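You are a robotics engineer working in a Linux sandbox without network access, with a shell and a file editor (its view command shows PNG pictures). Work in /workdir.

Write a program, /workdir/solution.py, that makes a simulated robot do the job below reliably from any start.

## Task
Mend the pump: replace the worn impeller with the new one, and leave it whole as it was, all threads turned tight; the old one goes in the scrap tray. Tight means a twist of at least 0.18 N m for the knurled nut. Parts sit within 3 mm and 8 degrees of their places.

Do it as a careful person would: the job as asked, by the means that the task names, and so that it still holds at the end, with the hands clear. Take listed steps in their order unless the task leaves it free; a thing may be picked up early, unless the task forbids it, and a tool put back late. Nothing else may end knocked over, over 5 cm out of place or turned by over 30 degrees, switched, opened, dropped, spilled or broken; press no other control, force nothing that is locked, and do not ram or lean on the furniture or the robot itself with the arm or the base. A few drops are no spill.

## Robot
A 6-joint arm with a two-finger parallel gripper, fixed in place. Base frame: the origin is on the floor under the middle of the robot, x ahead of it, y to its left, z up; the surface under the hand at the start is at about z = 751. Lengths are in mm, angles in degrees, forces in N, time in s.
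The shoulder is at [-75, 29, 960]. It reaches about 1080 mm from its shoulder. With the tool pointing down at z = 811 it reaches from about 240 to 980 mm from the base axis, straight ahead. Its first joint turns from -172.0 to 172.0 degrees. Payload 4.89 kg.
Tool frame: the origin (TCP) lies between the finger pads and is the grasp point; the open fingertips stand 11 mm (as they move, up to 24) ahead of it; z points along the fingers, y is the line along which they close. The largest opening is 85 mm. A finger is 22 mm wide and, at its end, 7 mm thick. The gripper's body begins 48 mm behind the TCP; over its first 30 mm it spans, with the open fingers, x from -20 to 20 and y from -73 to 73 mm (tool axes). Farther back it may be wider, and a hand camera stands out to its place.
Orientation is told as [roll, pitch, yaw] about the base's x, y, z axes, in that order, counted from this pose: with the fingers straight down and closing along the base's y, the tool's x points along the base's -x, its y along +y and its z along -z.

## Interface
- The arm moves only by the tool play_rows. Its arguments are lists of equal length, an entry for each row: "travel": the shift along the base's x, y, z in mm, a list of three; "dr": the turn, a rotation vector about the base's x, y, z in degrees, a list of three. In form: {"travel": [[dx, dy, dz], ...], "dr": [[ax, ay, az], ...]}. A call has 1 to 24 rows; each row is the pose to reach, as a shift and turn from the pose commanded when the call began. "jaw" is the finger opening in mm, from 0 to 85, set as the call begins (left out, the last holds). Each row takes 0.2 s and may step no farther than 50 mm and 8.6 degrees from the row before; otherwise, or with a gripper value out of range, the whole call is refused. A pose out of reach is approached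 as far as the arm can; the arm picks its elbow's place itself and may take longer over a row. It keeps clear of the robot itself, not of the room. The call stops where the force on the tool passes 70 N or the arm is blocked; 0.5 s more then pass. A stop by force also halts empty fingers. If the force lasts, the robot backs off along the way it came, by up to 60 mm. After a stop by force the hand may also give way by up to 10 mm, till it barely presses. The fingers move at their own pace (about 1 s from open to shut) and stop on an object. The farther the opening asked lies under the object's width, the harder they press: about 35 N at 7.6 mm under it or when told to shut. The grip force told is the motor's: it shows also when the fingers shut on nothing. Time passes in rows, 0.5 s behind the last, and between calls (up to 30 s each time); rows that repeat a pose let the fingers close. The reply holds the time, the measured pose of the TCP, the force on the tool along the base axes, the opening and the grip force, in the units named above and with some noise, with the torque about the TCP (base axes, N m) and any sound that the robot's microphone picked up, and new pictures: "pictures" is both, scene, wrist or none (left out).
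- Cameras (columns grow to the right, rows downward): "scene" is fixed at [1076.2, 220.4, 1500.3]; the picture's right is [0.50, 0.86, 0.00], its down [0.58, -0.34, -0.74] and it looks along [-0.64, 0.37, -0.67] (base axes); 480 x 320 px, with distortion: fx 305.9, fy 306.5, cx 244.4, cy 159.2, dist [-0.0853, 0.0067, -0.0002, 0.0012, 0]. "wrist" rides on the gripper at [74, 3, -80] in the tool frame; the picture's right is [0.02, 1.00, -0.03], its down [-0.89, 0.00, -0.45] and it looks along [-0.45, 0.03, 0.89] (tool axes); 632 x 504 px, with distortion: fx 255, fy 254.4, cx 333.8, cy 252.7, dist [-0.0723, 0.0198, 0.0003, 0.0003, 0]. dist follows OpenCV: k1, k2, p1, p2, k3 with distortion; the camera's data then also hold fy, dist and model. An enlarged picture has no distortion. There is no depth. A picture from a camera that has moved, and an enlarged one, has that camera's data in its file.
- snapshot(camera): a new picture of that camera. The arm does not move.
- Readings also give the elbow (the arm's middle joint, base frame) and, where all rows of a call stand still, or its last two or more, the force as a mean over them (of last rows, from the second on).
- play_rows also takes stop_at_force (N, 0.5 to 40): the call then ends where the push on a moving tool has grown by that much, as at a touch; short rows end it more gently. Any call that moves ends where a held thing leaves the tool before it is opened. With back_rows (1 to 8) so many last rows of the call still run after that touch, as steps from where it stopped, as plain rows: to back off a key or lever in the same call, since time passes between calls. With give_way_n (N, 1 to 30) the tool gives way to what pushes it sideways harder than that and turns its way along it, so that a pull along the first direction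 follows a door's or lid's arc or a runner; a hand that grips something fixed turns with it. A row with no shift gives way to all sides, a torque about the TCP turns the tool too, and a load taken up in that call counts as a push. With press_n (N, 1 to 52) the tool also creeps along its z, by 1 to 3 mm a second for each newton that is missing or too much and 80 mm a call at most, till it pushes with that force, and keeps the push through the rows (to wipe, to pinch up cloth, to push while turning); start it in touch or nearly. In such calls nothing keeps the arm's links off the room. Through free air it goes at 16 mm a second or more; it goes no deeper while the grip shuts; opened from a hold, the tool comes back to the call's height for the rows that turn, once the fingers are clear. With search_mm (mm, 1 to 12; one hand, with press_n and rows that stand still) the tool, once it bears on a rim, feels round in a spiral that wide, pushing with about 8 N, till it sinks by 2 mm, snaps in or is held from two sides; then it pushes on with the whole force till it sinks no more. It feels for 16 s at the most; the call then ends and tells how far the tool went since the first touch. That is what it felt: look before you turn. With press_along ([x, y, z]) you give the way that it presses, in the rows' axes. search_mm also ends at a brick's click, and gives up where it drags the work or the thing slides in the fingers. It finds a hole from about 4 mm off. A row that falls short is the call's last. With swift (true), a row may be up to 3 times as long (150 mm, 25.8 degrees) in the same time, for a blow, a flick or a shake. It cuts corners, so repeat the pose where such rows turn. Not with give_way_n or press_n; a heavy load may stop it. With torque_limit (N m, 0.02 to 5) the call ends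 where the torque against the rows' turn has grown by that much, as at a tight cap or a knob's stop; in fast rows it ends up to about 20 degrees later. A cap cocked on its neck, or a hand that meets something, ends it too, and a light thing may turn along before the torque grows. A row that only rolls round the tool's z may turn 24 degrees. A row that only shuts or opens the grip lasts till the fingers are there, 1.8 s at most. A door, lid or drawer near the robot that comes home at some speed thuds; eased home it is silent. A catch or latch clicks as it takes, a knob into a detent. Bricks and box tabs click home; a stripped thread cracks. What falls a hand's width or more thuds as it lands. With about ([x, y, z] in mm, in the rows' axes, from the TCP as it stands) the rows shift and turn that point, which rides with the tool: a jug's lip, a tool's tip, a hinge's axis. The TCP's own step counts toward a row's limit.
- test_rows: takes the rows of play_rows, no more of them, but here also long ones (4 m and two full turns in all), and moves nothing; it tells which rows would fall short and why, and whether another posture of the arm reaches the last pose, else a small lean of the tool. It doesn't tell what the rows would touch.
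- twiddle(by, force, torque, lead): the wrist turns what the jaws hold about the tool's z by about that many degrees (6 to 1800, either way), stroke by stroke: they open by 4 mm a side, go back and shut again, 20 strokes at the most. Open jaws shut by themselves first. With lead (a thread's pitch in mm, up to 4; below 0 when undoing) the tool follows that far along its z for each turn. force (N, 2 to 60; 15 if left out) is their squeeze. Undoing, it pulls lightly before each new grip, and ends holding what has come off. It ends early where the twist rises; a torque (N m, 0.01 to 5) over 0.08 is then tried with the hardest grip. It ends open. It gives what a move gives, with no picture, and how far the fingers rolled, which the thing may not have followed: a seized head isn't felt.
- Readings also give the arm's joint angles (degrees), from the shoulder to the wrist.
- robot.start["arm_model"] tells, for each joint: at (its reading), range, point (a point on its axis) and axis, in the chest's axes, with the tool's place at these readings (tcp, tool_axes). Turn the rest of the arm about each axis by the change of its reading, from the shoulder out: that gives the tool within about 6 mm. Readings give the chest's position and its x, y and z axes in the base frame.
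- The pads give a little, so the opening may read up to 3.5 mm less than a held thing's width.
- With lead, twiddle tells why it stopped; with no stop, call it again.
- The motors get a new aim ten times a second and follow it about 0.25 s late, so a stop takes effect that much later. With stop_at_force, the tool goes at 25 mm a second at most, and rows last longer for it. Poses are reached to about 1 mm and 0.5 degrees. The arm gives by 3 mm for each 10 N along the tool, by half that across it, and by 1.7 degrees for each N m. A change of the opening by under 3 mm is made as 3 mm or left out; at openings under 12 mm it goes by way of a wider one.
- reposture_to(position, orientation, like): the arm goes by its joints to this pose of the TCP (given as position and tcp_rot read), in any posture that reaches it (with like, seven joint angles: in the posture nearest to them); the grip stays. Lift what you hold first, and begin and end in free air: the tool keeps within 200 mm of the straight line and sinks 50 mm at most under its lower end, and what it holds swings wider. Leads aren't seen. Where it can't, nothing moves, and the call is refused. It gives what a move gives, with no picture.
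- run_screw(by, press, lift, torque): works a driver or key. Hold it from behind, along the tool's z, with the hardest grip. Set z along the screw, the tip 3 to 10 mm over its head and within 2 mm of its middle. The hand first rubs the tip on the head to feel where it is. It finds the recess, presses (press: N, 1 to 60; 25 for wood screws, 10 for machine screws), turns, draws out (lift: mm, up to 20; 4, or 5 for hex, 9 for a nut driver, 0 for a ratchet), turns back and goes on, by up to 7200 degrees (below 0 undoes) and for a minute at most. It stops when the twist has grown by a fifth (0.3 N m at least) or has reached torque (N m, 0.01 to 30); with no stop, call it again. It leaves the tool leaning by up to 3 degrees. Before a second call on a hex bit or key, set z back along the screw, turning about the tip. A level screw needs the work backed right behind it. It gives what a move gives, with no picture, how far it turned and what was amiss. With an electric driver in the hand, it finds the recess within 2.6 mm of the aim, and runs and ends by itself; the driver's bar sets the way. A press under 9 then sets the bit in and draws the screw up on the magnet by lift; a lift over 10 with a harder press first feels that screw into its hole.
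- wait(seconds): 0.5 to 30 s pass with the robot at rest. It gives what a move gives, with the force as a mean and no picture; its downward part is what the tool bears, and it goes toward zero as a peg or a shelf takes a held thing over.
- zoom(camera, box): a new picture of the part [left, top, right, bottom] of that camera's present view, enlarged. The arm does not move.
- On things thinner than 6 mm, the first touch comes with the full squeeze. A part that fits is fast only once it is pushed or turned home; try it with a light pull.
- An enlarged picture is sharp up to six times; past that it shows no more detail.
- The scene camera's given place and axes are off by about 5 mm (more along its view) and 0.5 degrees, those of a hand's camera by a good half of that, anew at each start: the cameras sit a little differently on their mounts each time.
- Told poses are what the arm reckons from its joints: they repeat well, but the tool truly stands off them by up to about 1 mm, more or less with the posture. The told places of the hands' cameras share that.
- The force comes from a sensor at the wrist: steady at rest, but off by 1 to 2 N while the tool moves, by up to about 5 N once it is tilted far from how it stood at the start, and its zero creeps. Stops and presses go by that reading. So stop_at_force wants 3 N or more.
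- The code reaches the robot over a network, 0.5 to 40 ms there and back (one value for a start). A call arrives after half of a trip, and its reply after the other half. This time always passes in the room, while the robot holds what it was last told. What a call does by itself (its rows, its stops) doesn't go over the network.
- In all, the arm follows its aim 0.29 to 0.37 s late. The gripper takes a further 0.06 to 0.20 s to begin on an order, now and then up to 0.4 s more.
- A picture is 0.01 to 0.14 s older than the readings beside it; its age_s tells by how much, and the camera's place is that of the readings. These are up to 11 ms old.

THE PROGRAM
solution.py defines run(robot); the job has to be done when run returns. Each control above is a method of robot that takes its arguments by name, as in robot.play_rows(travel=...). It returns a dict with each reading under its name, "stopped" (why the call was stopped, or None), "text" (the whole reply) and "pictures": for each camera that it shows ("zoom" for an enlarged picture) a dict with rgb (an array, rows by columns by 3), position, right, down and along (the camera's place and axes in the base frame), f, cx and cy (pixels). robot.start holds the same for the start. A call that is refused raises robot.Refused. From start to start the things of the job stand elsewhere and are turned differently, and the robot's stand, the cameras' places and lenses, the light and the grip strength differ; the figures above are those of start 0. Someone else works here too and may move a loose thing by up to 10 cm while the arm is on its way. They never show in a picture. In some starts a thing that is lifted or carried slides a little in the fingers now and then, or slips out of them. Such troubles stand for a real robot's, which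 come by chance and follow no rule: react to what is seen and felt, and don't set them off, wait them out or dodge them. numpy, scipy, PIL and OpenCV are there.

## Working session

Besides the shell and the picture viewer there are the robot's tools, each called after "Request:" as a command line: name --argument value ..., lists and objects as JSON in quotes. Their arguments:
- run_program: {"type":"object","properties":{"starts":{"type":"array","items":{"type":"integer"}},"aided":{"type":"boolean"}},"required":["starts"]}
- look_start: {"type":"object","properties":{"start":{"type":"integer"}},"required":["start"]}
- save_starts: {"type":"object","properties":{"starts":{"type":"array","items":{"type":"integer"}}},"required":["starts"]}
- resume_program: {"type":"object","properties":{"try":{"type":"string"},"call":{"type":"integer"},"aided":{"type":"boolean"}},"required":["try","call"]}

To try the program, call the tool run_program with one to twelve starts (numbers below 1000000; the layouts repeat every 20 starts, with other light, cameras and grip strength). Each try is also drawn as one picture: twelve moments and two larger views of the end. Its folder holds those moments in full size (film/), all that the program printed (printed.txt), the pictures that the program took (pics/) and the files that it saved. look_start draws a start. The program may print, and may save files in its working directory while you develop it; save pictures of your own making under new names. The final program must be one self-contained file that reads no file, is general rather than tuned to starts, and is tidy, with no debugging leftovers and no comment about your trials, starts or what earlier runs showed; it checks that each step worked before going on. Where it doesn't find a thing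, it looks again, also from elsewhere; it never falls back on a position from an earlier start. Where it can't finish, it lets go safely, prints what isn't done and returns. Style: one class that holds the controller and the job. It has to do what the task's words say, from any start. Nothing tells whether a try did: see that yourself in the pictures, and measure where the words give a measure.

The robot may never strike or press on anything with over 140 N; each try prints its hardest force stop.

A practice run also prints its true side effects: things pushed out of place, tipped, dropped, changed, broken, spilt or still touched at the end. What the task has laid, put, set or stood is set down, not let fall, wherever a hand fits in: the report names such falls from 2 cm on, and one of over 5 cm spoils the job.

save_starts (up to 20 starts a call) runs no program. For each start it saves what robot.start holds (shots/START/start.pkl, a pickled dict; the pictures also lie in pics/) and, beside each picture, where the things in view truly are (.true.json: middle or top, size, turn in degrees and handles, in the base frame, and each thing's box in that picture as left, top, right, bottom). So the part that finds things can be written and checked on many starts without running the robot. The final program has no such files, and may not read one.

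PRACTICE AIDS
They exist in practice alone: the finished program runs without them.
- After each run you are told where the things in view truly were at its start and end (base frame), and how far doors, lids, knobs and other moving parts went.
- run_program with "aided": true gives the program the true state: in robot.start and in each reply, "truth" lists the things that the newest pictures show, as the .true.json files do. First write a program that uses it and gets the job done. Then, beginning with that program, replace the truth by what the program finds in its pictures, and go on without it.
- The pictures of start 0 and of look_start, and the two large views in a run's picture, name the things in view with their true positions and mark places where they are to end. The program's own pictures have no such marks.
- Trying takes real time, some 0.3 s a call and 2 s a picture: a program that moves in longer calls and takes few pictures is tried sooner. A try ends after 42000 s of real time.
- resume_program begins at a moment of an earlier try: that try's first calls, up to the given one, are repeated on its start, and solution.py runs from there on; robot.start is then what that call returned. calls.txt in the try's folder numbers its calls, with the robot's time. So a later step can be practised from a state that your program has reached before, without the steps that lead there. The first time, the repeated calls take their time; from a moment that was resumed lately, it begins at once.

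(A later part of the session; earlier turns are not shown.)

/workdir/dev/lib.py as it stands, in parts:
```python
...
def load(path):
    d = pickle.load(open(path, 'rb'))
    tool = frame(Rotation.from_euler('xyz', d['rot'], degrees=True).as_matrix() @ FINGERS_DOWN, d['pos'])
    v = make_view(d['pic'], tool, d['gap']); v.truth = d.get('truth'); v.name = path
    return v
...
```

Request:
run_program --starts '[49,41,43,48,51,52,55,47,56,53,57,44]' --aided true

```text
start 49: the program ran to its end; ended at 1106 s after 729 calls; force stops 0; side effects: none; picture: runs/017_start49/film.png
truly, at the start (base frame, mm): new impeller middle [52.0, -861.0, 771.0], turned -4.0 degrees; intake cover middle [217.0, -728.0, 889.0], turned -128.0 degrees; knurled nut middle [259.0, -761.0, 889.0], turned 170.0 degrees; knurled nut middle [217.0, -657.0, 887.0], turned -128.0 degrees; knurled nut middle [148.0, -746.0, 887.0], turned -128.0 degrees; scrap top [325.0, -567.0, 759.0], turned -33.0 degrees
truly, at the end (base frame, mm): new impeller middle [206.0, -726.0, 870.0], turned 53.0 degrees; intake cover middle [50.0, -634.0, 761.0], turned -135.0 degrees; knurled nut middle [184.0, -522.0, 755.0], turned -99.0 degrees; knurled nut middle [120.0, -466.0, 755.0], turned 8.0 degrees; knurled nut middle [235.0, -458.0, 755.0], turned -97.0 degrees; worn impeller middle [327.0, -569.0, 775.0], turned -165.0 degrees; scrap top [324.0, -569.0, 759.0], turned -33.0 degrees; spare sump pump middle [200.0, -747.0, 825.0], turned -127.0 degrees; pump work board middle [227.0, -722.0, 751.0], turned -129.0 degrees; scrap tray middle [324.0, -569.0, 766.0], turned -33.0 degrees; sump pump leaflet middle [427.0, -851.0, 879.0], turned -120.0 degrees
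DROP ('second nut', 'take') 1
take off nut 2: the second nut slipped out of the fingers
take off nut 2: the second nut sticks
DROP ('worn impeller', 'put') 12
put the worn impeller in the tray: the worn impeller slipped out of the fingers
put the worn impeller in the tray: the worn impeller sticks
DROP ('new impeller', 'fit') 16
fit the new impeller: the new impeller slipped out of the fingers
fit the new impeller: the arm does not get there
fit the new impeller: the arm does not get there
fit the new impeller: the arm does not get there
fit the new impeller: the arm does not get there
fit the new impeller: the arm does not get there
fit the new impeller: the arm does not get there
fit the new impeller: the arm does not get there
Not done: fit the new impeller; put the cover back; screw on nut 1; screw on nut 2; screw on nut 3; tighten nut 1; tighten nut 2; tighten nut 3

start 41: the program ran to its end; ended at 737 s after 415 calls; force stops 0; side effects: none; picture: runs/017_start41/film.png
truly, at the start (base frame, mm): new impeller middle [744.0, 427.0, 777.0], turned -81.0 degrees; intake cover middle [532.0, 511.0, 893.0], turned -14.0 degrees; knurled nut middle [546.0, 563.0, 893.0], turned 119.0 degrees; knurled nut middle [469.0, 484.0, 893.0], turned -166.0 degrees; knurled nut middle [576.0, 457.0, 891.0], turned -14.0 degrees; scrap top [366.0, 520.0, 765.0], turned -27.0 degrees
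truly, at the end (base frame, mm): new impeller middle [744.0, 427.0, 777.0], turned -81.0 degrees; intake cover middle [533.0, 511.0, 893.0], turned -14.0 degrees; knurled nut middle [370.0, 365.0, 761.0], turned -158.0 degrees; knurled nut middle [643.0, 323.0, 765.0], turned 14.0 degrees; knurled nut middle [576.0, 457.0, 891.0], turned -14.0 degrees; scrap top [643.0, 402.0, 764.0], turned -78.0 degrees; scrap tray middle [643.0, 401.0, 770.0], turned -78.0 degrees; spare sump pump middle [552.0, 504.0, 830.0], turned -14.0 degrees; pump work board middle [531.0, 519.0, 757.0], turned -3.0 degrees
DROP ('second nut', 'take') 1
take off nut 2: the second nut slipped out of the fingers
take off nut 2: the second nut slipped out of the fingers
take off nut 2: the second nut was not reached, for the hand met something
take off nut 2: the second nut is no longer where it was seen
take off nut 2: the second nut was not reached, for the hand met something
take off nut 2: the second nut is no longer where it was seen
take off nut 2: the second nut was not reached, for the hand met something
take off nut 2: the second nut was not reached, for the hand met something
Not done: take off nut 2; take off nut 3; take off the cover; put the worn impeller in the tray; fit the new impeller; put the cover back; screw on nut 1; screw on nut 2; screw on nut 3; tighten nut 1; tighten nut 2; tighten nut 3

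start 43: the program ran to its end; ended at 1181 s after 757 calls; force stops 0; side effects: none; picture: runs/017_start43/film.png
truly, at the start (base frame, mm): new impeller middle [688.0, 646.0, 781.0], turned 90.0 degrees; intake cover middle [501.0, 636.0, 905.0], turned 16.0 degrees; knurled nut middle [485.0, 691.0, 905.0], turned 119.0 degrees; knurled nut middle [457.0, 576.0, 905.0], turned 127.0 degrees; knurled nut middle [570.0, 610.0, 905.0], turned 151.0 degrees; scrap top [346.0, 625.0, 769.0], turned 3.0 degrees
truly, at the end (base frame, mm): new impeller middle [506.0, 628.0, 886.0], turned 106.0 degrees; intake cover middle [524.0, 444.0, 772.0], turned 0.0 degrees; knurled nut middle [377.0, 454.0, 765.0], turned -180.0 degrees; knurled nut middle [665.0, 428.0, 765.0], turned 139.0 degrees; knurled nut middle [167.0, 611.0, 765.0], turned 7.0 degrees; worn impeller middle [350.0, 629.0, 785.0], turned 16.0 degrees; scrap top [347.0, 626.0, 769.0], turned 3.0 degrees; spare sump pump middle [525.0, 642.0, 838.0], turned 16.0 degrees; pump work board middle [522.0, 636.0, 761.0], turned 6.0 degrees; scrap tray middle [347.0, 626.0, 776.0], turned 3.0 degrees; sump pump leaflet middle [487.0, 856.0, 889.0], turned 3.0 degrees
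DROP ('first nut', 'take') 53
take off nut 1: the first nut slipped out of the fingers
take off nut 1: the first nut was not reached, for the hand met something
take off nut 1: the first nut was not reached, for the hand met something
DROP ('second nut', 'take') 1
take off nut 2: the second nut slipped out of the fingers
DROP ('third nut', 'take') 8
take off nut 3: the third nut slipped out of the fingers
take off nut 3: the third nut is no longer where it was seen
take off nut 3: the arm was stopped (stopped in row 1: the held thing left the tool; the commanded pose is now the measured one)
DROP ('new impeller', 'fit') 7
fit the new impeller: the new impeller slipped out of the fingers
fit the new impeller: the arm does not get there
fit the new impeller: the arm does not get there
fit the new impeller: the arm does not get there
fit the new impeller: the arm does not get there
fit the new impeller: the arm does not get there
fit the new impeller: the arm does not get there
fit the new impeller: the arm does not get there
Not done: fit the new impeller; put the cover back; screw on nut 1; screw on nut 2; screw on nut 3; tighten nut 1; tighten nut 2; tighten nut 3

start 48: the program ran to its end; ended at 344 s after 227 calls; force stops 0; side effects: none; picture: runs/017_start48/film.png
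truly, at the start (base frame, mm): new impeller middle [798.0, 503.0, 776.0], turned 174.0 degrees; intake cover middle [584.0, 588.0, 895.0], turned -11.0 degrees; knurled nut middle [595.0, 642.0, 895.0], turned 124.0 degrees; knurled nut middle [520.0, 556.0, 896.0], turned 3.0 degrees; knurled nut middle [632.0, 535.0, 894.0], turned -11.0 degrees; scrap top [430.0, 575.0, 764.0], turned -94.0 degrees
truly, at the end (base frame, mm): new impeller middle [798.0, 503.0, 776.0], turned 174.0 degrees; intake cover middle [584.0, 588.0, 895.0], turned -11.0 degrees; knurled nut middle [699.0, 647.0, 769.0], turned -119.0 degrees; knurled nut middle [520.0, 556.0, 896.0], turned 3.0 degrees; knurled nut middle [632.0, 535.0, 894.0], turned -11.0 degrees; scrap top [430.0, 575.0, 764.0], turned -94.0 degrees; spare sump pump middle [605.0, 582.0, 831.0], turned -11.0 degrees; pump work board middle [587.0, 590.0, 755.0], turned -2.0 degrees; sump pump leaflet middle [632.0, 833.0, 883.0], turned -3.0 degrees; scrap tray middle [430.0, 575.0, 770.0], turned -94.0 degrees
DROP ('first nut', 'take') 1
take off nut 1: the first nut slipped out of the fingers
take off nut 1: the first nut lies so that the fingers cannot get at it
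take off nut 1: the first nut lies so that the fingers cannot get at it
take off nut 1: the first nut lies so that the fingers cannot get at it
take off nut 1: the first nut lies so that the fingers cannot get at it
take off nut 1: the first nut lies so that the fingers cannot get at it
take off nut 1: the first nut lies so that the fingers cannot get at it
take off nut 1: the first nut lies so that the fingers cannot get at it
Not done: take off nut 1; take off nut 2; take off nut 3; take off the cover; put the worn impeller in the tray; fit the new impeller; put the cover back; screw on nut 1; screw on nut 2; screw on nut 3; tighten nut 1; tighten nut 2; tighten nut 3

start 51: the program ran to its end; ended at 933 s after 619 calls; force stops 0; side effects: none; picture: runs/017_start51/film.png
truly, at the start (base frame, mm): new impeller middle [578.0, 620.0, 764.0], turned -1.0 degrees; intake cover middle [358.0, 594.0, 872.0], turned 25.0 degrees; knurled nut middle [337.0, 639.0, 872.0], turned -108.0 degrees; knurled nut middle [328.0, 537.0, 871.0], turned 25.0 degrees; knurled nut middle [421.0, 580.0, 871.0], turned 3.0 degrees; scrap top [208.0, 514.0, 754.0], turned -167.0 degrees
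truly, at the end (base frame, mm): new impeller middle [366.0, 590.0, 855.0], turned 115.0 degrees; intake cover middle [391.0, 407.0, 755.0], turned 0.0 degrees; knurled nut middle [518.0, 446.0, 749.0], turned -65.0 degrees; knurled nut middle [254.0, 382.0, 749.0], turned -173.0 degrees; knurled nut middle [521.0, 365.0, 749.0], turned 123.0 degrees; worn impeller middle [212.0, 519.0, 768.0], turned 16.0 degrees; scrap top [210.0, 516.0, 754.0], turned -166.0 degrees; spare sump pump middle [380.0, 604.0, 814.0], turned 25.0 degrees; pump work board middle [378.0, 602.0, 745.0], turned 6.0 degrees; scrap tray middle [210.0, 516.0, 762.0], turned -166.0 degrees; sump pump leaflet middle [276.0, 823.0, 874.0], turned 14.0 degrees
DROP ('second nut', 'take') 62
take off nut 2: the second nut slipped out of the fingers
DROP ('third nut', 'take') 46
take off nut 3: the third nut slipped out of the fingers
DROP ('worn impeller', 'put') 21
put the worn impeller in the tray: the worn impeller slipped out of the fingers
DROP ('new impeller', 'fit') 4
fit the new impeller: the new impeller slipped out of the fingers
fit the new impeller: the arm does not get there
fit the new impeller: the arm does not get there
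fit the new impeller: the arm does not get there
fit the new impeller: the arm does not get there
fit the new impeller: the arm does not get there
fit the new impeller: the arm does not get there
fit the new impeller: the arm does not get there
Not done: fit the new impeller; put the cover back; screw on nut 1; screw on nut 2; screw on nut 3; tighten nut 1; tighten nut 2; tighten nut 3

start 52: the program ran to its end; ended at 1096 s after 705 calls; force stops 0; side effects: none; picture: runs/017_start52/film.png
truly, at the start (base frame, mm): new impeller middle [730.0, 565.0, 779.0], turned -3.0 degrees; intake cover middle [486.0, 630.0, 891.0], turned 17.0 degrees; knurled nut middle [471.0, 680.0, 890.0], turned 17.0 degrees; knurled nut middle [446.0, 576.0, 890.0], turned 17.0 degrees; knurled nut middle [548.0, 607.0, 891.0], turned -10.0 degrees; scrap top [344.0, 591.0, 769.0], turned -63.0 degrees
truly, at the end (base frame, mm): new impeller middle [491.0, 625.0, 874.0], turned 17.0 degrees; intake cover middle [497.0, 412.0, 771.0], turned 0.0 degrees; knurled nut middle [643.0, 441.0, 765.0], turned 132.0 degrees; worn impeller middle [348.0, 595.0, 783.0], turned 30.0 degrees; scrap top [345.0, 592.0, 769.0], turned -63.0 degrees; spare sump pump middle [508.0, 638.0, 831.0], turned 17.0 degrees; pump work board middle [510.0, 625.0, 761.0], turned 5.0 degrees; scrap tray middle [345.0, 592.0, 776.0], turned -63.0 degrees; sump pump leaflet middle [486.0, 872.0, 889.0], turned 6.0 degrees
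DROP ('second nut', 'take') 20
take off nut 2: the second nut slipped out of the fingers
take off nut 2: the arm was stopped (stopped in row 1: the held thing left the tool; the commanded pose is now the measured one)
take off nut 2: the second nut is no longer where it was seen
take off nut 2: the second nut slipped out of the fingers
DROP ('third nut', 'take') 59
take off nut 3: the third nut slipped out of the fingers
DROP ('cover', 'take') 14
take off the cover: the cover slipped out of the fingers
DROP ('worn impeller', 'put') 12
put the worn impeller in the tray: the worn impeller slipped out of the fingers
fit the new impeller: the arm does not get there
fit the new impeller: the arm does not get there
fit the new impeller: the arm does not get there
fit the new impeller: the arm does not get there
fit the new impeller: the arm does not get there
fit the new impeller: the arm does not get there
fit the new impeller: the arm does not get there
fit the new impeller: the arm does not get there
Not done: fit the new impeller; put the cover back; screw on nut 1; screw on nut 2; screw on nut 3; tighten nut 1; tighten nut 2; tighten nut 3

start 55: the program ran to its end; ended at 1104 s after 662 calls; force stops 0; side effects: none; picture: runs/017_start55/film.png
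truly, at the start (base frame, mm): new impeller middle [799.0, 457.0, 780.0], turned 82.0 degrees; intake cover middle [594.0, 505.0, 901.0], turned 6.0 degrees; knurled nut middle [588.0, 560.0, 901.0], turned -85.0 degrees; knurled nut middle [541.0, 456.0, 899.0], turned 6.0 degrees; knurled nut middle [655.0, 467.0, 899.0], turned 6.0 degrees; scrap top [441.0, 529.0, 769.0], turned -113.0 degrees; spare sump pump middle [616.0, 505.0, 836.0], turned 6.0 degrees; scrap tray middle [441.0, 529.0, 776.0], turned -113.0 degrees
truly, at the end (base frame, mm): new impeller middle [880.0, 544.0, 775.0], turned 6.0 degrees; intake cover middle [571.0, 317.0, 771.0], turned -15.0 degrees; knurled nut middle [439.0, 370.0, 764.0], turned 7.0 degrees; knurled nut middle [360.0, 380.0, 764.0], turned -55.0 degrees; worn impeller middle [445.0, 532.0, 784.0], turned -15.0 degrees; scrap top [441.0, 529.0, 769.0], turned -113.0 degrees; sump pump leaflet middle [712.0, 741.0, 888.0], turned -14.0 degrees; scrap tray middle [441.0, 529.0, 776.0], turned -113.0 degrees; spare sump pump middle [616.0, 506.0, 836.0], turned 6.0 degrees; pump work board middle [607.0, 519.0, 760.0], turned -6.0 degrees
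DROP ('third nut', 'take') 14
take off nut 3: the third nut slipped out of the fingers
take off nut 3: the third nut is not between the fingers
DROP ('new impeller', 'fit') 47
fit the new impeller: the new impeller slipped out of the fingers
fit the new impeller: the new impeller is not between the fingers
fit the new impeller: the new impeller is nowhere to be seen
Not done: fit the new impeller; put the cover back; screw on nut 1; screw on nut 2; screw on nut 3; tighten nut 1; tighten nut 2; tighten nut 3

start 47: the program ran to its end; ended at 973 s after 611 calls; force stops 0; side effects: pressed on project bench with the arm or base; picture: runs/017_start47/film.png
truly, at the start (base frame, mm): new impeller middle [643.0, 658.0, 778.0], turned -105.0 degrees; intake cover middle [405.0, 660.0, 902.0], turned 10.0 degrees; knurled nut middle [395.0, 716.0, 902.0], turned 140.0 degrees; knurled nut middle [355.0, 605.0, 901.0], turned 10.0 degrees; knurled nut middle [471.0, 626.0, 901.0], turned -75.0 degrees; scrap top [229.0, 634.0, 766.0], turned 93.0 degrees
truly, at the end (base frame, mm): new impeller middle [410.0, 652.0, 883.0], turned -170.0 degrees; intake cover middle [415.0, 444.0, 770.0], turned -45.0 degrees; knurled nut middle [291.0, 497.0, 762.0], turned -143.0 degrees; knurled nut middle [576.0, 493.0, 762.0], turned 8.0 degrees; knurled nut middle [207.0, 494.0, 762.0], turned 171.0 degrees; worn impeller middle [232.0, 639.0, 782.0], turned 15.0 degrees; scrap top [230.0, 636.0, 766.0], turned 93.0 degrees; spare sump pump middle [430.0, 664.0, 835.0], turned 10.0 degrees; pump work board middle [412.0, 664.0, 757.0], turned 4.0 degrees; sump pump leaflet middle [397.0, 877.0, 886.0], turned 0.0 degrees; scrap tray middle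 [230.0, 636.0, 773.0], turned 93.0 degrees
DROP ('third nut', 'take') 1
take off nut 3: the third nut slipped out of the fingers
take off nut 3: something is in the way under the third nut
take off nut 3: something is in the way under the third nut
take off nut 3: something is in the way under the third nut
take off nut 3: something is in the way under the third nut
take off nut 3: something is in the way under the third nut
DROP ('cover', 'take') 24
take off the cover: the cover slipped out of the fingers
DROP ('new impeller', 'fit') 28
fit the new impeller: the new impeller slipped out of the fingers
fit the new impeller: the arm does not get there
fit the new impeller: the arm does not get there
fit the new impeller: the arm does not get there
fit the new impeller: the arm does not get there
fit the new impeller: the arm does not get there
fit the new impeller: the arm does not get there
fit the new impeller: the arm does not get there
Not done: fit the new impeller; put the cover back; screw on nut 1; screw on nut 2; screw on nut 3; tighten nut 1; tighten nut 2; tighten nut 3

start 56: the program ran to its end; ended at 1251 s after 797 calls; force stops 0; side effects: none; picture: runs/017_start56/film.png
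truly, at the start (base frame, mm): new impeller middle [596.0, -397.0, 768.0], turned -92.0 degrees; intake cover middle [614.0, -160.0, 884.0], turned -77.0 degrees; knurled nut middle [666.0, -148.0, 883.0], turned -77.0 degrees; knurled nut middle [561.0, -115.0, 884.0], turned 30.0 degrees; knurled nut middle [586.0, -223.0, 883.0], turned 51.0 degrees; scrap top [604.0, -7.0, 757.0], turned -167.0 degrees
truly, at the end (base frame, mm): new impeller middle [609.0, -165.0, 866.0], turned 13.0 degrees; intake cover middle [427.0, -187.0, 759.0], turned -75.0 degrees; knurled nut middle [449.0, -54.0, 752.0], turned -75.0 degrees; knurled nut middle [480.0, -314.0, 752.0], turned 81.0 degrees; knurled nut middle [396.0, -330.0, 752.0], turned -80.0 degrees; worn impeller middle [608.0, -6.0, 772.0], turned -105.0 degrees; scrap top [605.0, -8.0, 757.0], turned -167.0 degrees; spare sump pump middle [621.0, -183.0, 822.0], turned -77.0 degrees; pump work board middle [633.0, -178.0, 748.0], turned -84.0 degrees; scrap tray middle [605.0, -8.0, 765.0], turned -167.0 degrees; sump pump leaflet middle [866.0, -159.0, 876.0], turned -88.0 degrees
DROP ('first nut', 'take') 1
take off nut 1: the first nut slipped out of the fingers
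DROP ('third nut', 'take') 3
take off nut 3: the third nut slipped out of the fingers
take off nut 3: the third nut slipped out of the fingers
take off nut 3: the arm does not get there
take off nut 3: the arm does not get there
take off nut 3: the arm does not get there
take off nut 3: the arm does not get there
DROP ('worn impeller', 'put') 29
put the worn impeller in the tray: the worn impeller slipped out of the fingers
put the worn impeller in the tray: the worn impeller slipped out of the fingers
DROP ('new impeller', 'fit') 1
fit the new impeller: the new impeller slipped out of the fingers
fit the new impeller: the arm does not get there
fit the new impeller: the arm does not get there
fit the new impeller: the arm does not get there
fit the new impeller: the arm does not get there
fit the new impeller: the arm does not get there
fit the new impeller: the arm does not get there
fit the new impeller: the arm does not get there
Not done: fit the new impeller; put the cover back; screw on nut 1; screw on nut 2; screw on nut 3; tighten nut 1; tighten nut 2; tighten nut 3

start 53: the program ran to its end; ended at 881 s after 633 calls; force stops 0; side effects: none; picture: runs/017_start53/film.png
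truly, at the start (base frame, mm): new impeller middle [708.0, 723.0, 775.0], turned -123.0 degrees; intake cover middle [468.0, 671.0, 896.0], turned 20.0 degrees; knurled nut middle [449.0, 723.0, 894.0], turned 20.0 degrees; knurled nut middle [429.0, 610.0, 894.0], turned 20.0 degrees; knurled nut middle [536.0, 649.0, 894.0], turned 20.0 degrees; scrap top [326.0, 649.0, 764.0], turned -74.0 degrees
truly, at the end (base frame, mm): new impeller middle [475.0, 664.0, 877.0], turned -161.0 degrees; intake cover middle [520.0, 373.0, 766.0], turned 51.0 degrees; knurled nut middle [339.0, 489.0, 759.0], turned 22.0 degrees; knurled nut middle [615.0, 496.0, 759.0], turned 7.0 degrees; knurled nut middle [620.0, 417.0, 759.0], turned 31.0 degrees; worn impeller middle [329.0, 653.0, 779.0], turned -30.0 degrees; scrap top [327.0, 650.0, 764.0], turned -74.0 degrees; spare sump pump middle [492.0, 678.0, 831.0], turned 19.0 degrees; pump work board middle [486.0, 658.0, 755.0], turned 3.0 degrees; scrap tray middle [327.0, 650.0, 771.0], turned -74.0 degrees; sump pump leaflet middle [438.0, 904.0, 883.0], turned -1.0 degrees
DROP ('third nut', 'take') 18
take off nut 3: the third nut slipped out of the fingers
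DROP ('cover', 'take') 1
take off the cover: the cover slipped out of the fingers
DROP ('worn impeller', 'put') 1
put the worn impeller in the tray: the worn impeller slipped out of the fingers
fit the new impeller: the arm does not get there
fit the new impeller: the arm does not get there
fit the new impeller: the arm does not get there
fit the new impeller: the arm does not get there
fit the new impeller: the arm does not get there
fit the new impeller: the arm does not get there
fit the new impeller: the arm does not get there
fit the new impeller: the arm does not get there
Not done: fit the new impeller; put the cover back; screw on nut 1; screw on nut 2; screw on nut 3; tighten nut 1; tighten nut 2; tighten nut 3

start 57: the program ran to its end; ended at 916 s after 600 calls; force stops 0; side effects: none; picture: runs/017_start57/film.png
truly, at the start (base frame, mm): new impeller middle [889.0, 500.0, 777.0], turned -21.0 degrees; intake cover middle [649.0, 545.0, 887.0], turned -18.0 degrees; knurled nut middle [665.0, 593.0, 886.0], turned 128.0 degrees; knurled nut middle [587.0, 523.0, 886.0], turned -18.0 degrees; knurled nut middle [686.0, 491.0, 887.0], turned 158.0 degrees; scrap top [476.0, 536.0, 767.0], turned 6.0 degrees
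truly, at the end (base frame, mm): new impeller middle [649.0, 537.0, 870.0], turned -18.0 degrees; intake cover middle [625.0, 337.0, 768.0], turned -15.0 degrees; knurled nut middle [494.0, 376.0, 762.0], turned 143.0 degrees; knurled nut middle [759.0, 321.0, 762.0], turned -128.0 degrees; knurled nut middle [731.0, 244.0, 762.0], turned -142.0 degrees; worn impeller middle [479.0, 541.0, 781.0], turned 0.0 degrees; scrap top [476.0, 537.0, 767.0], turned 5.0 degrees; spare sump pump middle [669.0, 538.0, 828.0], turned -18.0 degrees; pump work board middle [636.0, 524.0, 758.0], turned -6.0 degrees; sump pump leaflet middle [582.0, 759.0, 887.0], turned -1.0 degrees; scrap tray middle [476.0, 537.0, 773.0], turned 5.0 degrees
DROP ('second nut', 'take') 6
take off nut 2: the second nut slipped out of the fingers
DROP ('worn impeller', 'put') 39
put the worn impeller in the tray: the worn impeller slipped out of the fingers
fit the new impeller: the arm does not get there
fit the new impeller: the arm does not get there
fit the new impeller: the arm does not get there
fit the new impeller: the arm does not get there
fit the new impeller: the arm does not get there
fit the new impeller: the arm does not get there
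fit the new impeller: the arm does not get there
fit the new impeller: the arm does not get there
Not done: fit the new impeller; put the cover back; screw on nut 1; screw on nut 2; screw on nut 3; tighten nut 1; tighten nut 2; tighten nut 3

start 44: the program ran to its end; ended at 884 s after 579 calls; force stops 0; side effects: none; picture: runs/017_start44/film.png
truly, at the start (base frame, mm): new impeller middle [612.0, -611.0, 781.0], turned 178.0 degrees; intake cover middle [643.0, -367.0, 897.0], turned -84.0 degrees; knurled nut middle [696.0, -361.0, 896.0], turned -84.0 degrees; knurled nut middle [595.0, -317.0, 897.0], turned -129.0 degrees; knurled nut middle [607.0, -427.0, 896.0], turned -84.0 degrees; scrap top [634.0, -203.0, 770.0], turned -123.0 degrees; spare sump pump middle [643.0, -388.0, 835.0], turned -84.0 degrees
truly, at the end (base frame, mm): new impeller middle [636.0, -370.0, 879.0], turned -83.0 degrees; intake cover middle [454.0, -396.0, 772.0], turned -90.0 degrees; knurled nut middle [474.0, -261.0, 765.0], turned -87.0 degrees; knurled nut middle [453.0, -530.0, 765.0], turned -47.0 degrees; knurled nut middle [480.0, -184.0, 765.0], turned -68.0 degrees; worn impeller middle [638.0, -202.0, 785.0], turned -120.0 degrees; scrap top [635.0, -203.0, 770.0], turned -123.0 degrees; spare sump pump middle [646.0, -389.0, 835.0], turned -83.0 degrees; pump work board middle [652.0, -361.0, 761.0], turned -84.0 degrees; scrap tray middle [635.0, -203.0, 777.0], turned -123.0 degrees; sump pump leaflet middle [904.0, -372.0, 889.0], turned -72.0 degrees
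DROP ('first nut', 'take') 1
take off nut 1: the first nut slipped out of the fingers
DROP ('second nut', 'take') 24
take off nut 2: the second nut slipped out of the fingers
DROP ('worn impeller', 'put') 1
put the worn impeller in the tray: the worn impeller slipped out of the fingers
DROP ('new impeller', 'fit') 14
fit the new impeller: the new impeller slipped out of the fingers
fit the new impeller: the arm does not get there
fit the new impeller: the arm does not get there
fit the new impeller: the arm does not get there
fit the new impeller: the arm does not get there
fit the new impeller: the arm does not get there
fit the new impeller: the arm does not get there
fit the new impeller: the arm does not get there
Not done: fit the new impeller; put the cover back; screw on nut 1; screw on nut 2; screw on nut 3; tighten nut 1; tighten nut 2; tighten nut 3
```

```bash
cd /workdir; for s in 57 53; do n=$(grep -n "does not get there" runs/017_start$s/log.txt | head -1 | cut -d: -f1); n=$(grep -n "^> attempt fit" runs/017_start$s/log.txt | head -1 | cut -d: -f1); m=$(tail -n +$n runs/017_start$s/log.txt | grep -n "back_off" | head -1 | cut -d: -f1); sed -n "$((n+m-9)),$((n+m+2))p" runs/017_start$s/log.txt | cut -c1-420; echo; done
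```

```text
  c479 t 759.5 12 [0. 0. 0.] [0. 0. 0.] {'press_n': 35, 'press_along': [0, 0, -1]} -> [646.6, 536.2, 890.3] [0.0, -0.6, 26.6] j 6.1 F [-2.2, -2.9, 35.6] Tz -0.03 gap 21.1 37.4 
> sight new impeller 
  c480 t 760.4 1 [0. 0. 0.] [0. 0. 0.]  -> [646.6, 536.3, 890.3] [0.0, -0.6, 26.6] j 6.1 F [-1.9, -2.6, 35.6] Tz -0.01 gap 21.1 37.6 
  c481 zoom pic 80 [193, 188, 404, 356]
    fit pic 80 n 200 [646.11 535.99 855.84] yaw -18.4 tilt 0.4 share 0.73 0.0s
< sight new impeller [646.11 535.99 855.84] yaw -18.4 tilt 0.4 ERR [ 0.04 -0.08  0.2 ] yaw -0.4 tilt 0
  c482 t 762.4 1 [0. 0. 0.] [0. 0. 0.] {'jaw': 34.694407920557694} -> [646.6, 536.3, 890.3] [0.0, -0.5, 26.6] j 6.1 F [0.2, 0.1, 0.3] Tz -0.02 gap 34.6 0.0 
  c483 t 763.9 4 [ 0.  0. 40.] [0. 0. 0.]  -> [646.2, 535.6, 911.6] [0.2, 0.1, 26.6] j 6.0 F [-0.1, -0.1, -0.2] Tz -0.03 gap 34.6 0.1 
> back_off
  c484 t 765.6 5 [ 0.   0.  40.3] [0. 0. 0.]  -> [645.7, 536.1, 952.2] [0.2, 0.1, 26.6] j 6.0 F [0.2, 0.3, 0.0] Tz -0.01 gap 34.6 0.0 
> grasp new impeller
> choose_grip new impeller

  c516 t 732.3 12 [0. 0. 0.] [0. 0. 0.] {'press_n': 35, 'press_along': [0, 0, -1]} -> [471.9, 662.2, 896.6] [-0.1, -1.0, 18.0] j 30.4 F [-4.4, -5.6, 34.0] Tz 0.02 gap 22.7 34.9 
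> sight new impeller 
  c517 t 733.2 1 [0. 0. 0.] [0. 0. 0.]  -> [472.0, 662.3, 896.6] [-0.1, -1.0, 18.0] j 30.4 F [-4.2, -5.3, 34.1] Tz 0.0 gap 22.7 35.2 
  c518 zoom pic 97 [167, 210, 446, 432]
    fit pic 97 n 200 [472.06 662.15 861.87] yaw 18.2 tilt 0.2 share 0.71 0.0s
< sight new impeller [472.06 662.15 861.87] yaw 18.2 tilt 0.2 ERR [0.03 0.18 0.57] yaw -0.8 tilt 0
  c519 t 735.3 1 [0. 0. 0.] [0. 0. 0.] {'jaw': 36.62510400279879} -> [472.0, 662.3, 896.6] [-0.1, -1.0, 18.0] j 30.4 F [0.0, -0.3, -0.4] Tz 0.0 gap 36.4 0.0 
  c520 t 736.8 4 [ 0.  0. 40.] [0. 0. 0.]  -> [471.8, 662.3, 916.3] [-0.6, -0.5, 18.1] j 30.4 F [0.4, -0.1, -1.1] Tz -0.01 gap 36.4 0.0 
> back_off
  c521 t 738.4 5 [ 0.   0.  45.5] [0. 0. 0.]  -> [471.6, 662.3, 961.8] [-0.6, -0.5, 18.1] j 30.4 F [0.7, 0.1, -1.2] Tz -0.02 gap 36.4 0.0 
> grasp new impeller
> choose_grip new impeller
```

```bash
cd /workdir && cat > dev/ev.sh <<'EOF'
#!/bin/bash
# ev.sh run start [from-pattern] [n]
grep -n -E "^(INJECT|> attempt|< identify|< choose_grip|< sight |< check_hold|! |< free_spot)|stopped in|out of reach|sound" /workdir/runs/$1_start$2/log.txt | sed -E 's/ +/ /g; s/; the commanded pose is now the measured one//; s/ Tz [-0-9.]+//' | sed -n "/${3:-INJECT}/,\$p" | head -${4:-40} | cut -c1-${5:-230}
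EOF
chmod +x dev/ev.sh; dev/ev.sh 017 41 INJECT 60
```

```text
229:INJECT ('second nut', 'take') 1
230:! set_down the second nut slipped out of the fingers
272:< identify second nut None 
304:< identify second nut [428.94 464.15 778.36] yaw -64.7 tilt 90.7 ERR [-0.61 -0.25 4.26] yaw 0.0 tilt 90
308:< choose_grip (150, 92, 0)
317:< sight second nut [428.99 464.13 774.47] yaw -95.9 tilt 90.0 ERR [-0.56 -0.26 0.47] yaw -0.0 tilt 90
321: c208 t 356.5 7 [ -0.3 -14.6 26.2] [0. 0. 0.] {'stop_at_force': 12} -> [417.3, 448.3, 814.4] [29.0, 1.6, -3.5] j 34.1 F [0.0, 1.4, 1.2] gap 0.0 28.9 stopped in row 5: the held thing left the tool
322:! pick_up the second nut slipped out of the fingers
323:! retrieve the second nut slipped out of the fingers
361:< identify second nut [431.51 474.44 777.23] yaw -64.3 tilt 91.1 ERR [-0.99 -0.44 3.06] yaw 0.0 tilt 90
365:< choose_grip (45, 0, -90)
374:< sight second nut [432.33 475.17 771.64] yaw -66.3 tilt 91.8 ERR [-0.17 0.29 -2.63] yaw 0.0 tilt 90
376: c237 t 415.0 5 [ 1.6 11.9 -14. ] [ 0.1 0.3 -0.1] {'stop_at_force': 5} -> [419.1, 464.3, 789.2] [2.6, 41.9, -95.5] j 130.0 F [0.3, 2.4, 3.3] gap 43.7 0.2 stopped in row 5: the force on the tool changed by as much as was asked;
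378:! grasp the second nut was not reached, for the hand met something
379:! pick_up the second nut was not reached, for the hand met something
380:! retrieve the second nut was not reached, for the hand met something
412:< identify second nut None 
439:< identify second nut [431.64 474.4 778.08] yaw -63.9 tilt 90.7 ERR [-0.84 -0.33 3.98] yaw 0.0 tilt 90
443:< choose_grip (240, 0, 90)
452:< sight second nut [431.21 471.22 776.51] yaw -104.5 tilt 89.8 ERR [-1.28 -3.6 2.54] yaw 0.0 tilt 90
461:< free_spot [641.22 321.12 752.28]
467: c288 t 506.0 11 [ 0.7 -0.2 -20.7] [-0.2 -0.4 -0.2] {'stop_at_force': 5} -> [641.7, 323.7, 784.3] [0.6, 0.7, 15.3] j 2.0 F [-0.4, 0.2, 1.3] gap 20.8 36.1 stopped in row 6: the force on the tool changed by as much as was asked;
498:< identify second nut [644.06 313.8 765.3 ] yaw -107.2 tilt 92.6 ERR [-1.25 -0.95 -0.09] yaw -0.0 tilt 90
502:< choose_grip (195, 76, 0)
511:< sight second nut None 
512:! grasp the second nut is no longer where it was seen
513:! pick_up the second nut is no longer where it was seen
514:! retrieve the second nut is no longer where it was seen
546:< identify second nut [644.01 313.9 766.9 ] yaw -120.0 tilt 92.0 ERR [-1.33 -0.86 1.6 ] yaw -0.0 tilt 90
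550:< choose_grip (15, -64, 0)
559:< sight second nut [645.6 315.37 769.5 ] yaw 176.5 tilt 88.9 ERR [0.41 0.66 4.67] yaw 0.0 tilt 90
561: c337 t 593.6 5 [ -2.6 -9. -16.1] [-0.4 0. -0.1] {'stop_at_force': 5} -> [646.6, 339.7, 802.1] [19.8, 23.5, 113.0] j -78.6 F [-0.8, 0.5, -0.5] gap 43.7 0.1 stopped in row 4: the force on the tool changed by as much as was aske
563:! grasp the second nut was not reached, for the hand met something
564:! pick_up the second nut was not reached, for the hand met something
565:! retrieve the second nut was not reached, for the hand met something
597:< identify second nut [644.22 313.71 764.97] yaw -118.3 tilt 91.0 ERR [-0.96 -1. -0.18] yaw 0.0 tilt 90
601:< choose_grip (165, 88, 0)
610:< sight second nut None 
611:! grasp the second nut is no longer where it was seen
612:! pick_up the second nut is no longer where it was seen
613:! retrieve the second nut is no longer where it was seen
645:< identify second nut [644.28 313.81 766.59] yaw -97.8 tilt 91.7 ERR [-0.98 -0.92 1.33] yaw -0.0 tilt 90
649:< choose_grip (345, -76, 0)
658:< sight second nut [643.48 313.34 768.07] yaw 149.4 tilt 89.7 ERR [-1.8 -1.39 3.12] yaw 0.0 tilt 90
660: c386 t 684.8 5 [ 5.2 -3.1 -17.2] [ 0.1 -0.2 0.4] {'stop_at_force': 5} -> [631.5, 329.0, 803.0] [-14.8, 13.2, 101.8] j -81.2 F [-1.3, 1.3, 1.2] gap 43.7 0.1 stopped in row 3: the force on the tool changed by as much as was ask
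662:! grasp the second nut was not reached, for the hand met something
663:! pick_up the second nut was not reached, for the hand met something
664:! retrieve the second nut was not reached, for the hand met something
696:< identify second nut [644.03 313.72 766.73] yaw -104.0 tilt 91.5 ERR [-1.12 -0.98 1.51] yaw -0.0 tilt 90
700:< choose_grip (195, 104, 0)
709:< sight second nut [645.44 316.04 769.02] yaw -101.1 tilt 90.8 ERR [0.28 1.34 3.91] yaw -0.0 tilt 90
711: c412 t 731.7 4 [ -5.7 3. -16.5] [-0.2 0.1 -0. ] {'stop_at_force': 5} -> [651.0, 323.0, 798.1] [-15.5, 12.9, -79.1] j 88.0 F [0.8, 1.4, 1.0] gap 43.7 0.1 stopped in row 4: the force on the tool changed by as much as was asked;
713:! grasp the second nut was not reached, for the hand met something
714:! pick_up the second nut was not reached, for the hand met something
715:! retrieve the second nut was not reached, for the hand met something
```

```bash
cd /workdir && dev/ev.sh 017 47 INJECT 36 260
```

```text
318:INJECT ('third nut', 'take') 1
319:! set_down the third nut slipped out of the fingers
351:< identify third nut [409.24 599.29 913.89] yaw -128.5 tilt 179.3 ERR [ 0.23 -0.82 3.75] yaw 0.0 tilt 180
355:< choose_grip (315, 120, 0)
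363:< sight third nut [416.19 597.08 917.01] yaw -129.1 tilt 176.9 ERR [ 7.02 -2.46 6.89] yaw -0.0 tilt 180
372:< free_spot [206.64 492.33 753.53]
378: c262 t 436.3 11 [ -0.1 -0.1 -20.1] [-0.1 0.2 0.1] {'stop_at_force': 5} -> [207.1, 475.2, 775.5] [-0.5, 56.2, -90.5] j 143.1 F [0.5, -2.8, 2.0] gap 27.6 30.9 stopped in row 7: the force on the tool changed by as much as was asked; the commanded pose now li
410:< identify third nut [206.69 495.33 770.24] yaw -0.5 tilt 90.3 ERR [ 0.29 -0.54 3.19] yaw -0.0 tilt 90
414:< choose_grip (195, 64, 0)
423:< sight third nut [206.66 496.41 767.44] yaw 2.0 tilt 90.1 ERR [0.21 0.53 0.42] yaw -0.0 tilt 90
433:< free_spot [206.64 492.33 753.53]
440: c301 t 514.0 11 [ -0.1 0.1 -20.3] [ 0.2 -0.1 0.1] {'stop_at_force': 5} -> [188.9, 488.1, 791.0] [-1.1, 64.4, -166.2] j -132.6 F [1.4, -1.5, 0.2] gap 27.3 30.7 the forearm leant on something, up to 73 N | hardest press of base, trunk or arm so far: 72 N | 
441:! set_down something is in the way under the third nut
442:! retrieve something is in the way under the third nut
450:< free_spot [206.64 492.33 753.53]
456: c310 t 536.8 11 [ 0.1 0.3 -20.2] [ 0.4 -0. 0. ] {'stop_at_force': 5} -> [188.7, 488.0, 791.0] [-0.6, 64.4, -165.7] j -132.8 F [1.5, -1.0, 0.5] gap 27.3 30.5 the forearm leant on something, up to 76 N | hardest press of base, trunk or arm so far: 74 N | st
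457:! set_down something is in the way under the third nut
458:! retrieve something is in the way under the third nut
466:< free_spot [206.64 492.33 753.53]
472: c319 t 559.5 11 [ 0.2 -0. -20.5] [ 0.2 0.1 -0.1] {'stop_at_force': 5} -> [188.4, 488.3, 792.2] [-0.9, 64.6, -165.9] j -132.9 F [1.1, -0.6, 1.2] gap 27.3 30.6 the forearm leant on something, up to 76 N | hardest press of base, trunk or arm so far: 75 N | s
473:! set_down something is in the way under the third nut
474:! retrieve something is in the way under the third nut
482:< free_spot [206.64 492.33 753.53]
488: c328 t 582.7 10 [ -0. 0.1 -19.9] [ 0.1 -0.1 -0. ] {'stop_at_force': 5} -> [189.0, 488.0, 791.1] [-1.7, 64.3, -166.6] j -132.7 F [1.6, -0.9, 0.8] gap 27.3 30.2 the forearm leant on something, up to 77 N | hardest press of base, trunk or arm so far: 75 N | 
489:! set_down something is in the way under the third nut
490:! retrieve something is in the way under the third nut
498:< free_spot [206.64 492.33 753.53]
504: c337 t 605.4 11 [ -0.2 -0.2 -20.5] [-0.4 -0.1 -0.1] {'stop_at_force': 5} -> [189.0, 488.2, 792.6] [-2.3, 64.5, -167.2] j -132.8 F [1.1, -1.0, 0.8] gap 27.3 30.8 the forearm leant on something, up to 76 N | hardest press of base, trunk or arm so far: 75 N 
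505:! set_down something is in the way under the third nut
506:! retrieve something is in the way under the third nut
514:< free_spot [206.64 492.33 753.53]
520: c346 t 627.2 11 [ -0.1 -0.2 -20.2] [-0.1 0.3 -0. ] {'stop_at_force': 5} -> [188.7, 488.6, 781.4] [-1.5, 64.8, -166.5] j -133.0 F [0.5, -1.5, 1.7] gap 27.3 30.6 the forearm leant on something, up to 73 N | hardest press of base, trunk or arm so far: 75 N |
527:< sight third nut [202.29 492.34 759.08] yaw -0.1 tilt 3.6 ERR [-4.16 -1.5 6.2 ] yaw 0.0 tilt 0
528:> attempt take off the cover 
534:< free_spot [434.64 460.33 753.53]
544:< choose_grip (30, 0, 0)
```

```bash
cd /workdir && grep -n "find_tray" runs/017_start41/log.txt; python3 - <<'EOF'
import pickle
r=pickle.load(open('/workdir/runs/017_start41/rec.pkl','rb')); last=None; t=0
for i,c in enumerate(r['calls']):
    if isinstance(c[2],dict):
        t=c[2].get('t',t)
        for x in c[2].get('truth') or []:
            if x['name']=='scrap tray' and (last is None or abs(x['centre'][0]-last[0])>2): last=x['centre']; print(i,t,x['centre'],x['yaw'],x['tilt'])
EOF
```

```text
81:> find_tray
88:< find_tray (array([367.72, 520.44, 783.28]), 121.64208221435547)
1 5.4 [366.0, 520.0, 772.0] -27.0 0
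207 356.5 [363.0, 522.0, 772.0] -27.0 0
278 491.0 [356.0, 506.0, 772.0] -8.0 0
280 496.2 [438.0, 495.0, 1010.0] -56.0 28
283 500.2 [641.0, 395.0, 800.0] -75.0 28
286 504.2 [644.0, 396.0, 772.0] -75.0 1
```

View /workdir/runs/017_start41/film.png

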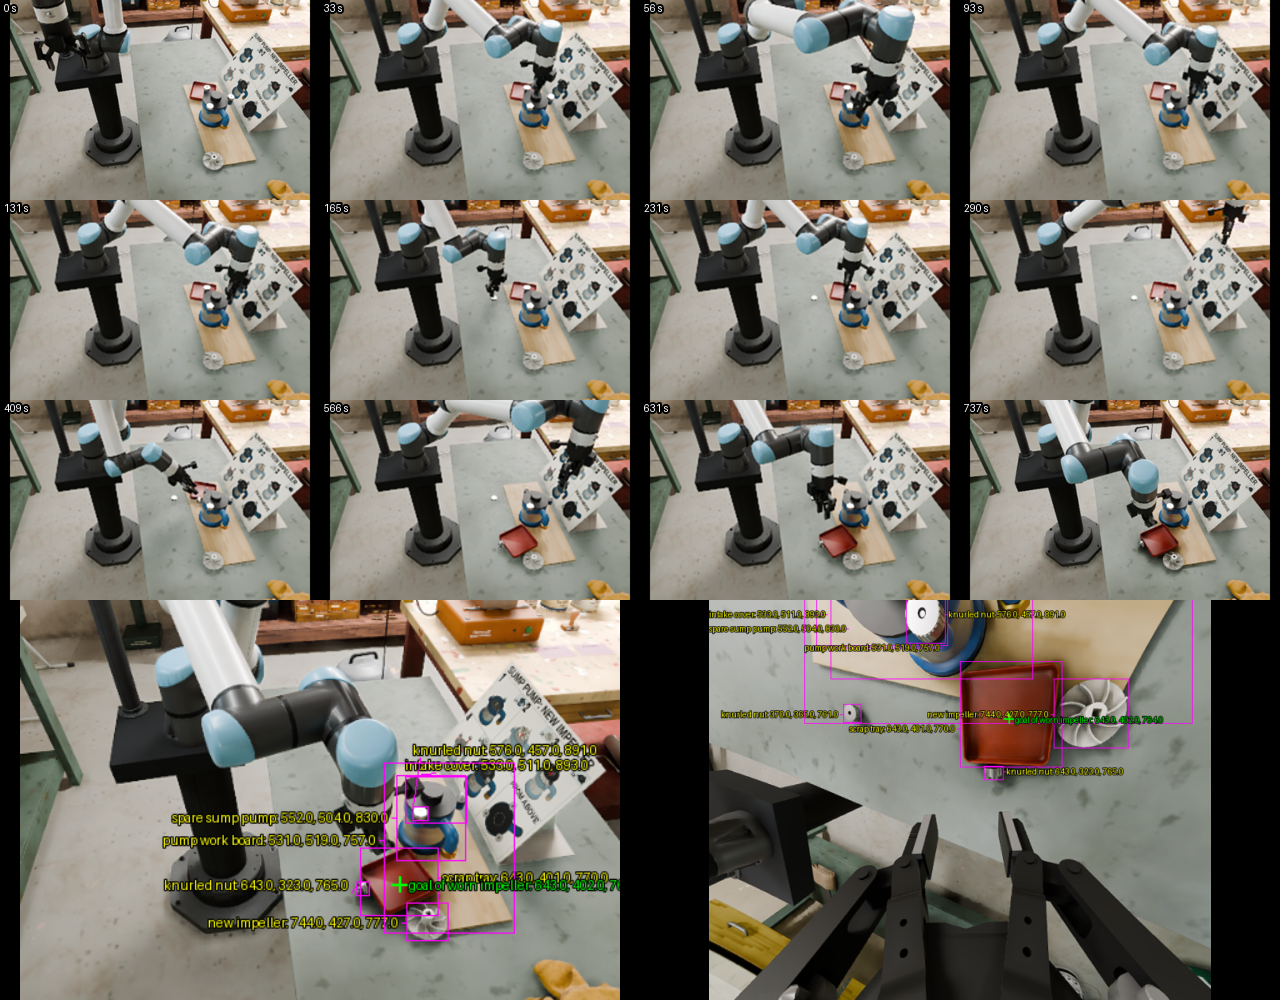

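```bash
cd /workdir && cat dev/fake.py | head -30; dev/ev.sh 017 48 INJECT 4; grep -h "^< survey" runs/017_start48/log.txt; echo; dev/ev.sh 017 43 INJECT 52 200 | grep -v "! \(pick_up\|retrieve\)"
```

```text
exec(open('/workdir/dev/lib.py').read())
def fake(run='012_start20',pump=(578.13,615.01,870.4),yaw=-13,s=1.0):
    d=pickle.load(open('/workdir/runs/%s/rec.pkl'%run,'rb')); j=PumpRepair(SimpleNamespace(start=d['start']))
    j.pump=upright(pump,yaw); j.scale=s; j.table=pump[2]-HOUSING_HEIGHT*s-9
    j.nuts=[make_part('n%d'%i,'nut',s) for i in range(3)]; j.cover=make_part('cover','cover',s); j.worn=make_part('w','impeller',s); j.new=make_part('n','impeller',s); j.new.on_pump=False
    j.parts=[*j.nuts,j.cover,j.worn,j.new]
    for n,st in zip(j.nuts,STUDS): n.stud=st; n.pose=j.home_of(n)
    return j
151:INJECT ('first nut', 'take') 1
152:! set_down the first nut slipped out of the fingers
184:< identify first nut None 
211:< identify first nut [700.05 646.11 780.07] yaw -177.9 tilt 179.6 ERR [ 1.01 -0.84 2.23] yaw -0.0 tilt 180
< survey mount [-2.31 -2.57 -3.4   0.39  0.06 -0.02] scale 1.0953 pump [582.31 577.83 880.05] yaw -11.0 tilt 0.0 table 751.2

150:INJECT ('first nut', 'take') 53
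151:! set_down the first nut slipped out of the fingers
183:< identify first nut [486.48 659.7 914.75] yaw -26.8 tilt 89.4 ERR [-1.14 -0.97 6.85] yaw -0.0 tilt 90
187:< choose_grip (345, -140, 0)
195:< sight first nut [484.5 657.56 909.85] yaw -23.9 tilt 89.7 ERR [-3.1 -3.11 1.89] yaw 0.0 tilt 90
197: c120 t 192.8 5 [ 11.8 9.5 -11.8] [ 0.2 -0.2 0. ] {'stop_at_force': 5} -> [476.7, 654.6, 936.2] [-24.7, -47.5, 72.3] j -15.0 F [1.0, -1.3, 6.5] gap 45.4 0.7 stopped in row 5: the force on the tool
199:! grasp the first nut was not reached, for the hand met something
233:< identify first nut [486.25 659.6 913.15] yaw -24.2 tilt 89.2 ERR [-0.47 -0.98 5.27] yaw -0.0 tilt 90
237:< choose_grip (315, -88, 0)
245:< sight first nut [484.41 660.4 910.23] yaw -37.9 tilt 90.1 ERR [-2.13 -0.31 2.21] yaw -0.0 tilt 90
247: c145 t 229.5 5 [ 11. -9.7 -11.7] [ 0.2 -0.4 -0.1] {'stop_at_force': 5} -> [474.8, 682.5, 943.4] [-51.9, 1.7, 51.7] j 17.0 F [-0.1, -1.4, 2.6] gap 45.4 0.0 stopped in row 4: the force on the tool 
249:! grasp the first nut was not reached, for the hand met something
283:< identify first nut [485.96 659.24 914.62] yaw -29.6 tilt 89.4 ERR [-0.72 -1.37 6.72] yaw -0.0 tilt 90
287:< choose_grip (345, -80, 0)
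295:< sight first nut [485.5 660.38 910.78] yaw -27.3 tilt 89.2 ERR [-1.26 -0.18 2.92] yaw -0.0 tilt 90
304:< free_spot [380.08 462. 757.5 ]
309: c179 t 279.2 10 [ -0. -0.4 -19.4] [-0. -0. -0.1] {'stop_at_force': 5} -> [373.3, 449.6, 798.5] [0.0, -32.3, 45.1] j -4.6 F [-0.6, -1.1, 2.9] gap 20.5 36.6 stopped in row 6: the force on the tool 
340:< identify first nut [378.83 453.28 758.56] yaw 153.6 tilt 1.0 ERR [ 1.72 -0.6 2.66] yaw 0.0 tilt 0
341:> attempt take off nut 2 
346:< free_spot [668.08 430. 757.5 ]
402:INJECT ('second nut', 'take') 1
403:! set_down the second nut slipped out of the fingers
435:< identify second nut None 
472:< identify second nut None 
499:< identify second nut None 
521:< identify second nut None 
543:< identify second nut None 
570:< identify second nut None 
597:< identify second nut [373.38 375.63 770.77] yaw 22.0 tilt 92.0 ERR [0.55 0.98 0.46] yaw 0.0 tilt 90
601:< choose_grip (195, 56, 0)
610:< sight second nut [372.55 373.43 770.87] yaw -10.4 tilt 90.3 ERR [-0.32 -1.21 0.82] yaw -0.0 tilt 90
619:< free_spot [667.81 429.19 757.5 ]
624: c372 t 604.3 10 [ 0.5 0.3 -19.7] [ 0. 0. -0.1] {'stop_at_force': 5} -> [680.3, 412.5, 778.8] [-0.1, 56.3, -45.1] j 38.4 F [-0.6, 1.8, 1.8] gap 29.2 36.5 stopped in row 8: the force on the tool ch
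631:< sight second nut [665.77 428.08 757.66] yaw 120.0 tilt 0.2 ERR [0.74 0.08 1.77] yaw 0.0 tilt 0
632:> attempt take off nut 3 
637:< free_spot [199.81 629.19 757.5 ]
694:INJECT ('third nut', 'take') 8
695:! set_down the third nut slipped out of the fingers
727:< identify third nut [544.33 628.06 918.49] yaw -130.3 tilt 179.2 ERR [-0.58 -1.02 5.39] yaw 0.0 tilt 180
731:< choose_grip (45, 136, 0)
739:< sight third nut None 
740:! grasp the third nut is no longer where it was seen
774:< identify third nut [544.62 628.22 918.14] yaw -178.7 tilt 179.3 ERR [-0.29 -0.84 5.03] yaw -0.0 tilt 180
778:< choose_grip (180, -136, 0)
786:< sight third nut [543.85 628.88 916.99] yaw -177.6 tilt 179.6 ERR [-1.2 -0.14 3.89] yaw 0.0 tilt 180
796:< free_spot [199.66 621.34 757.5 ]
```

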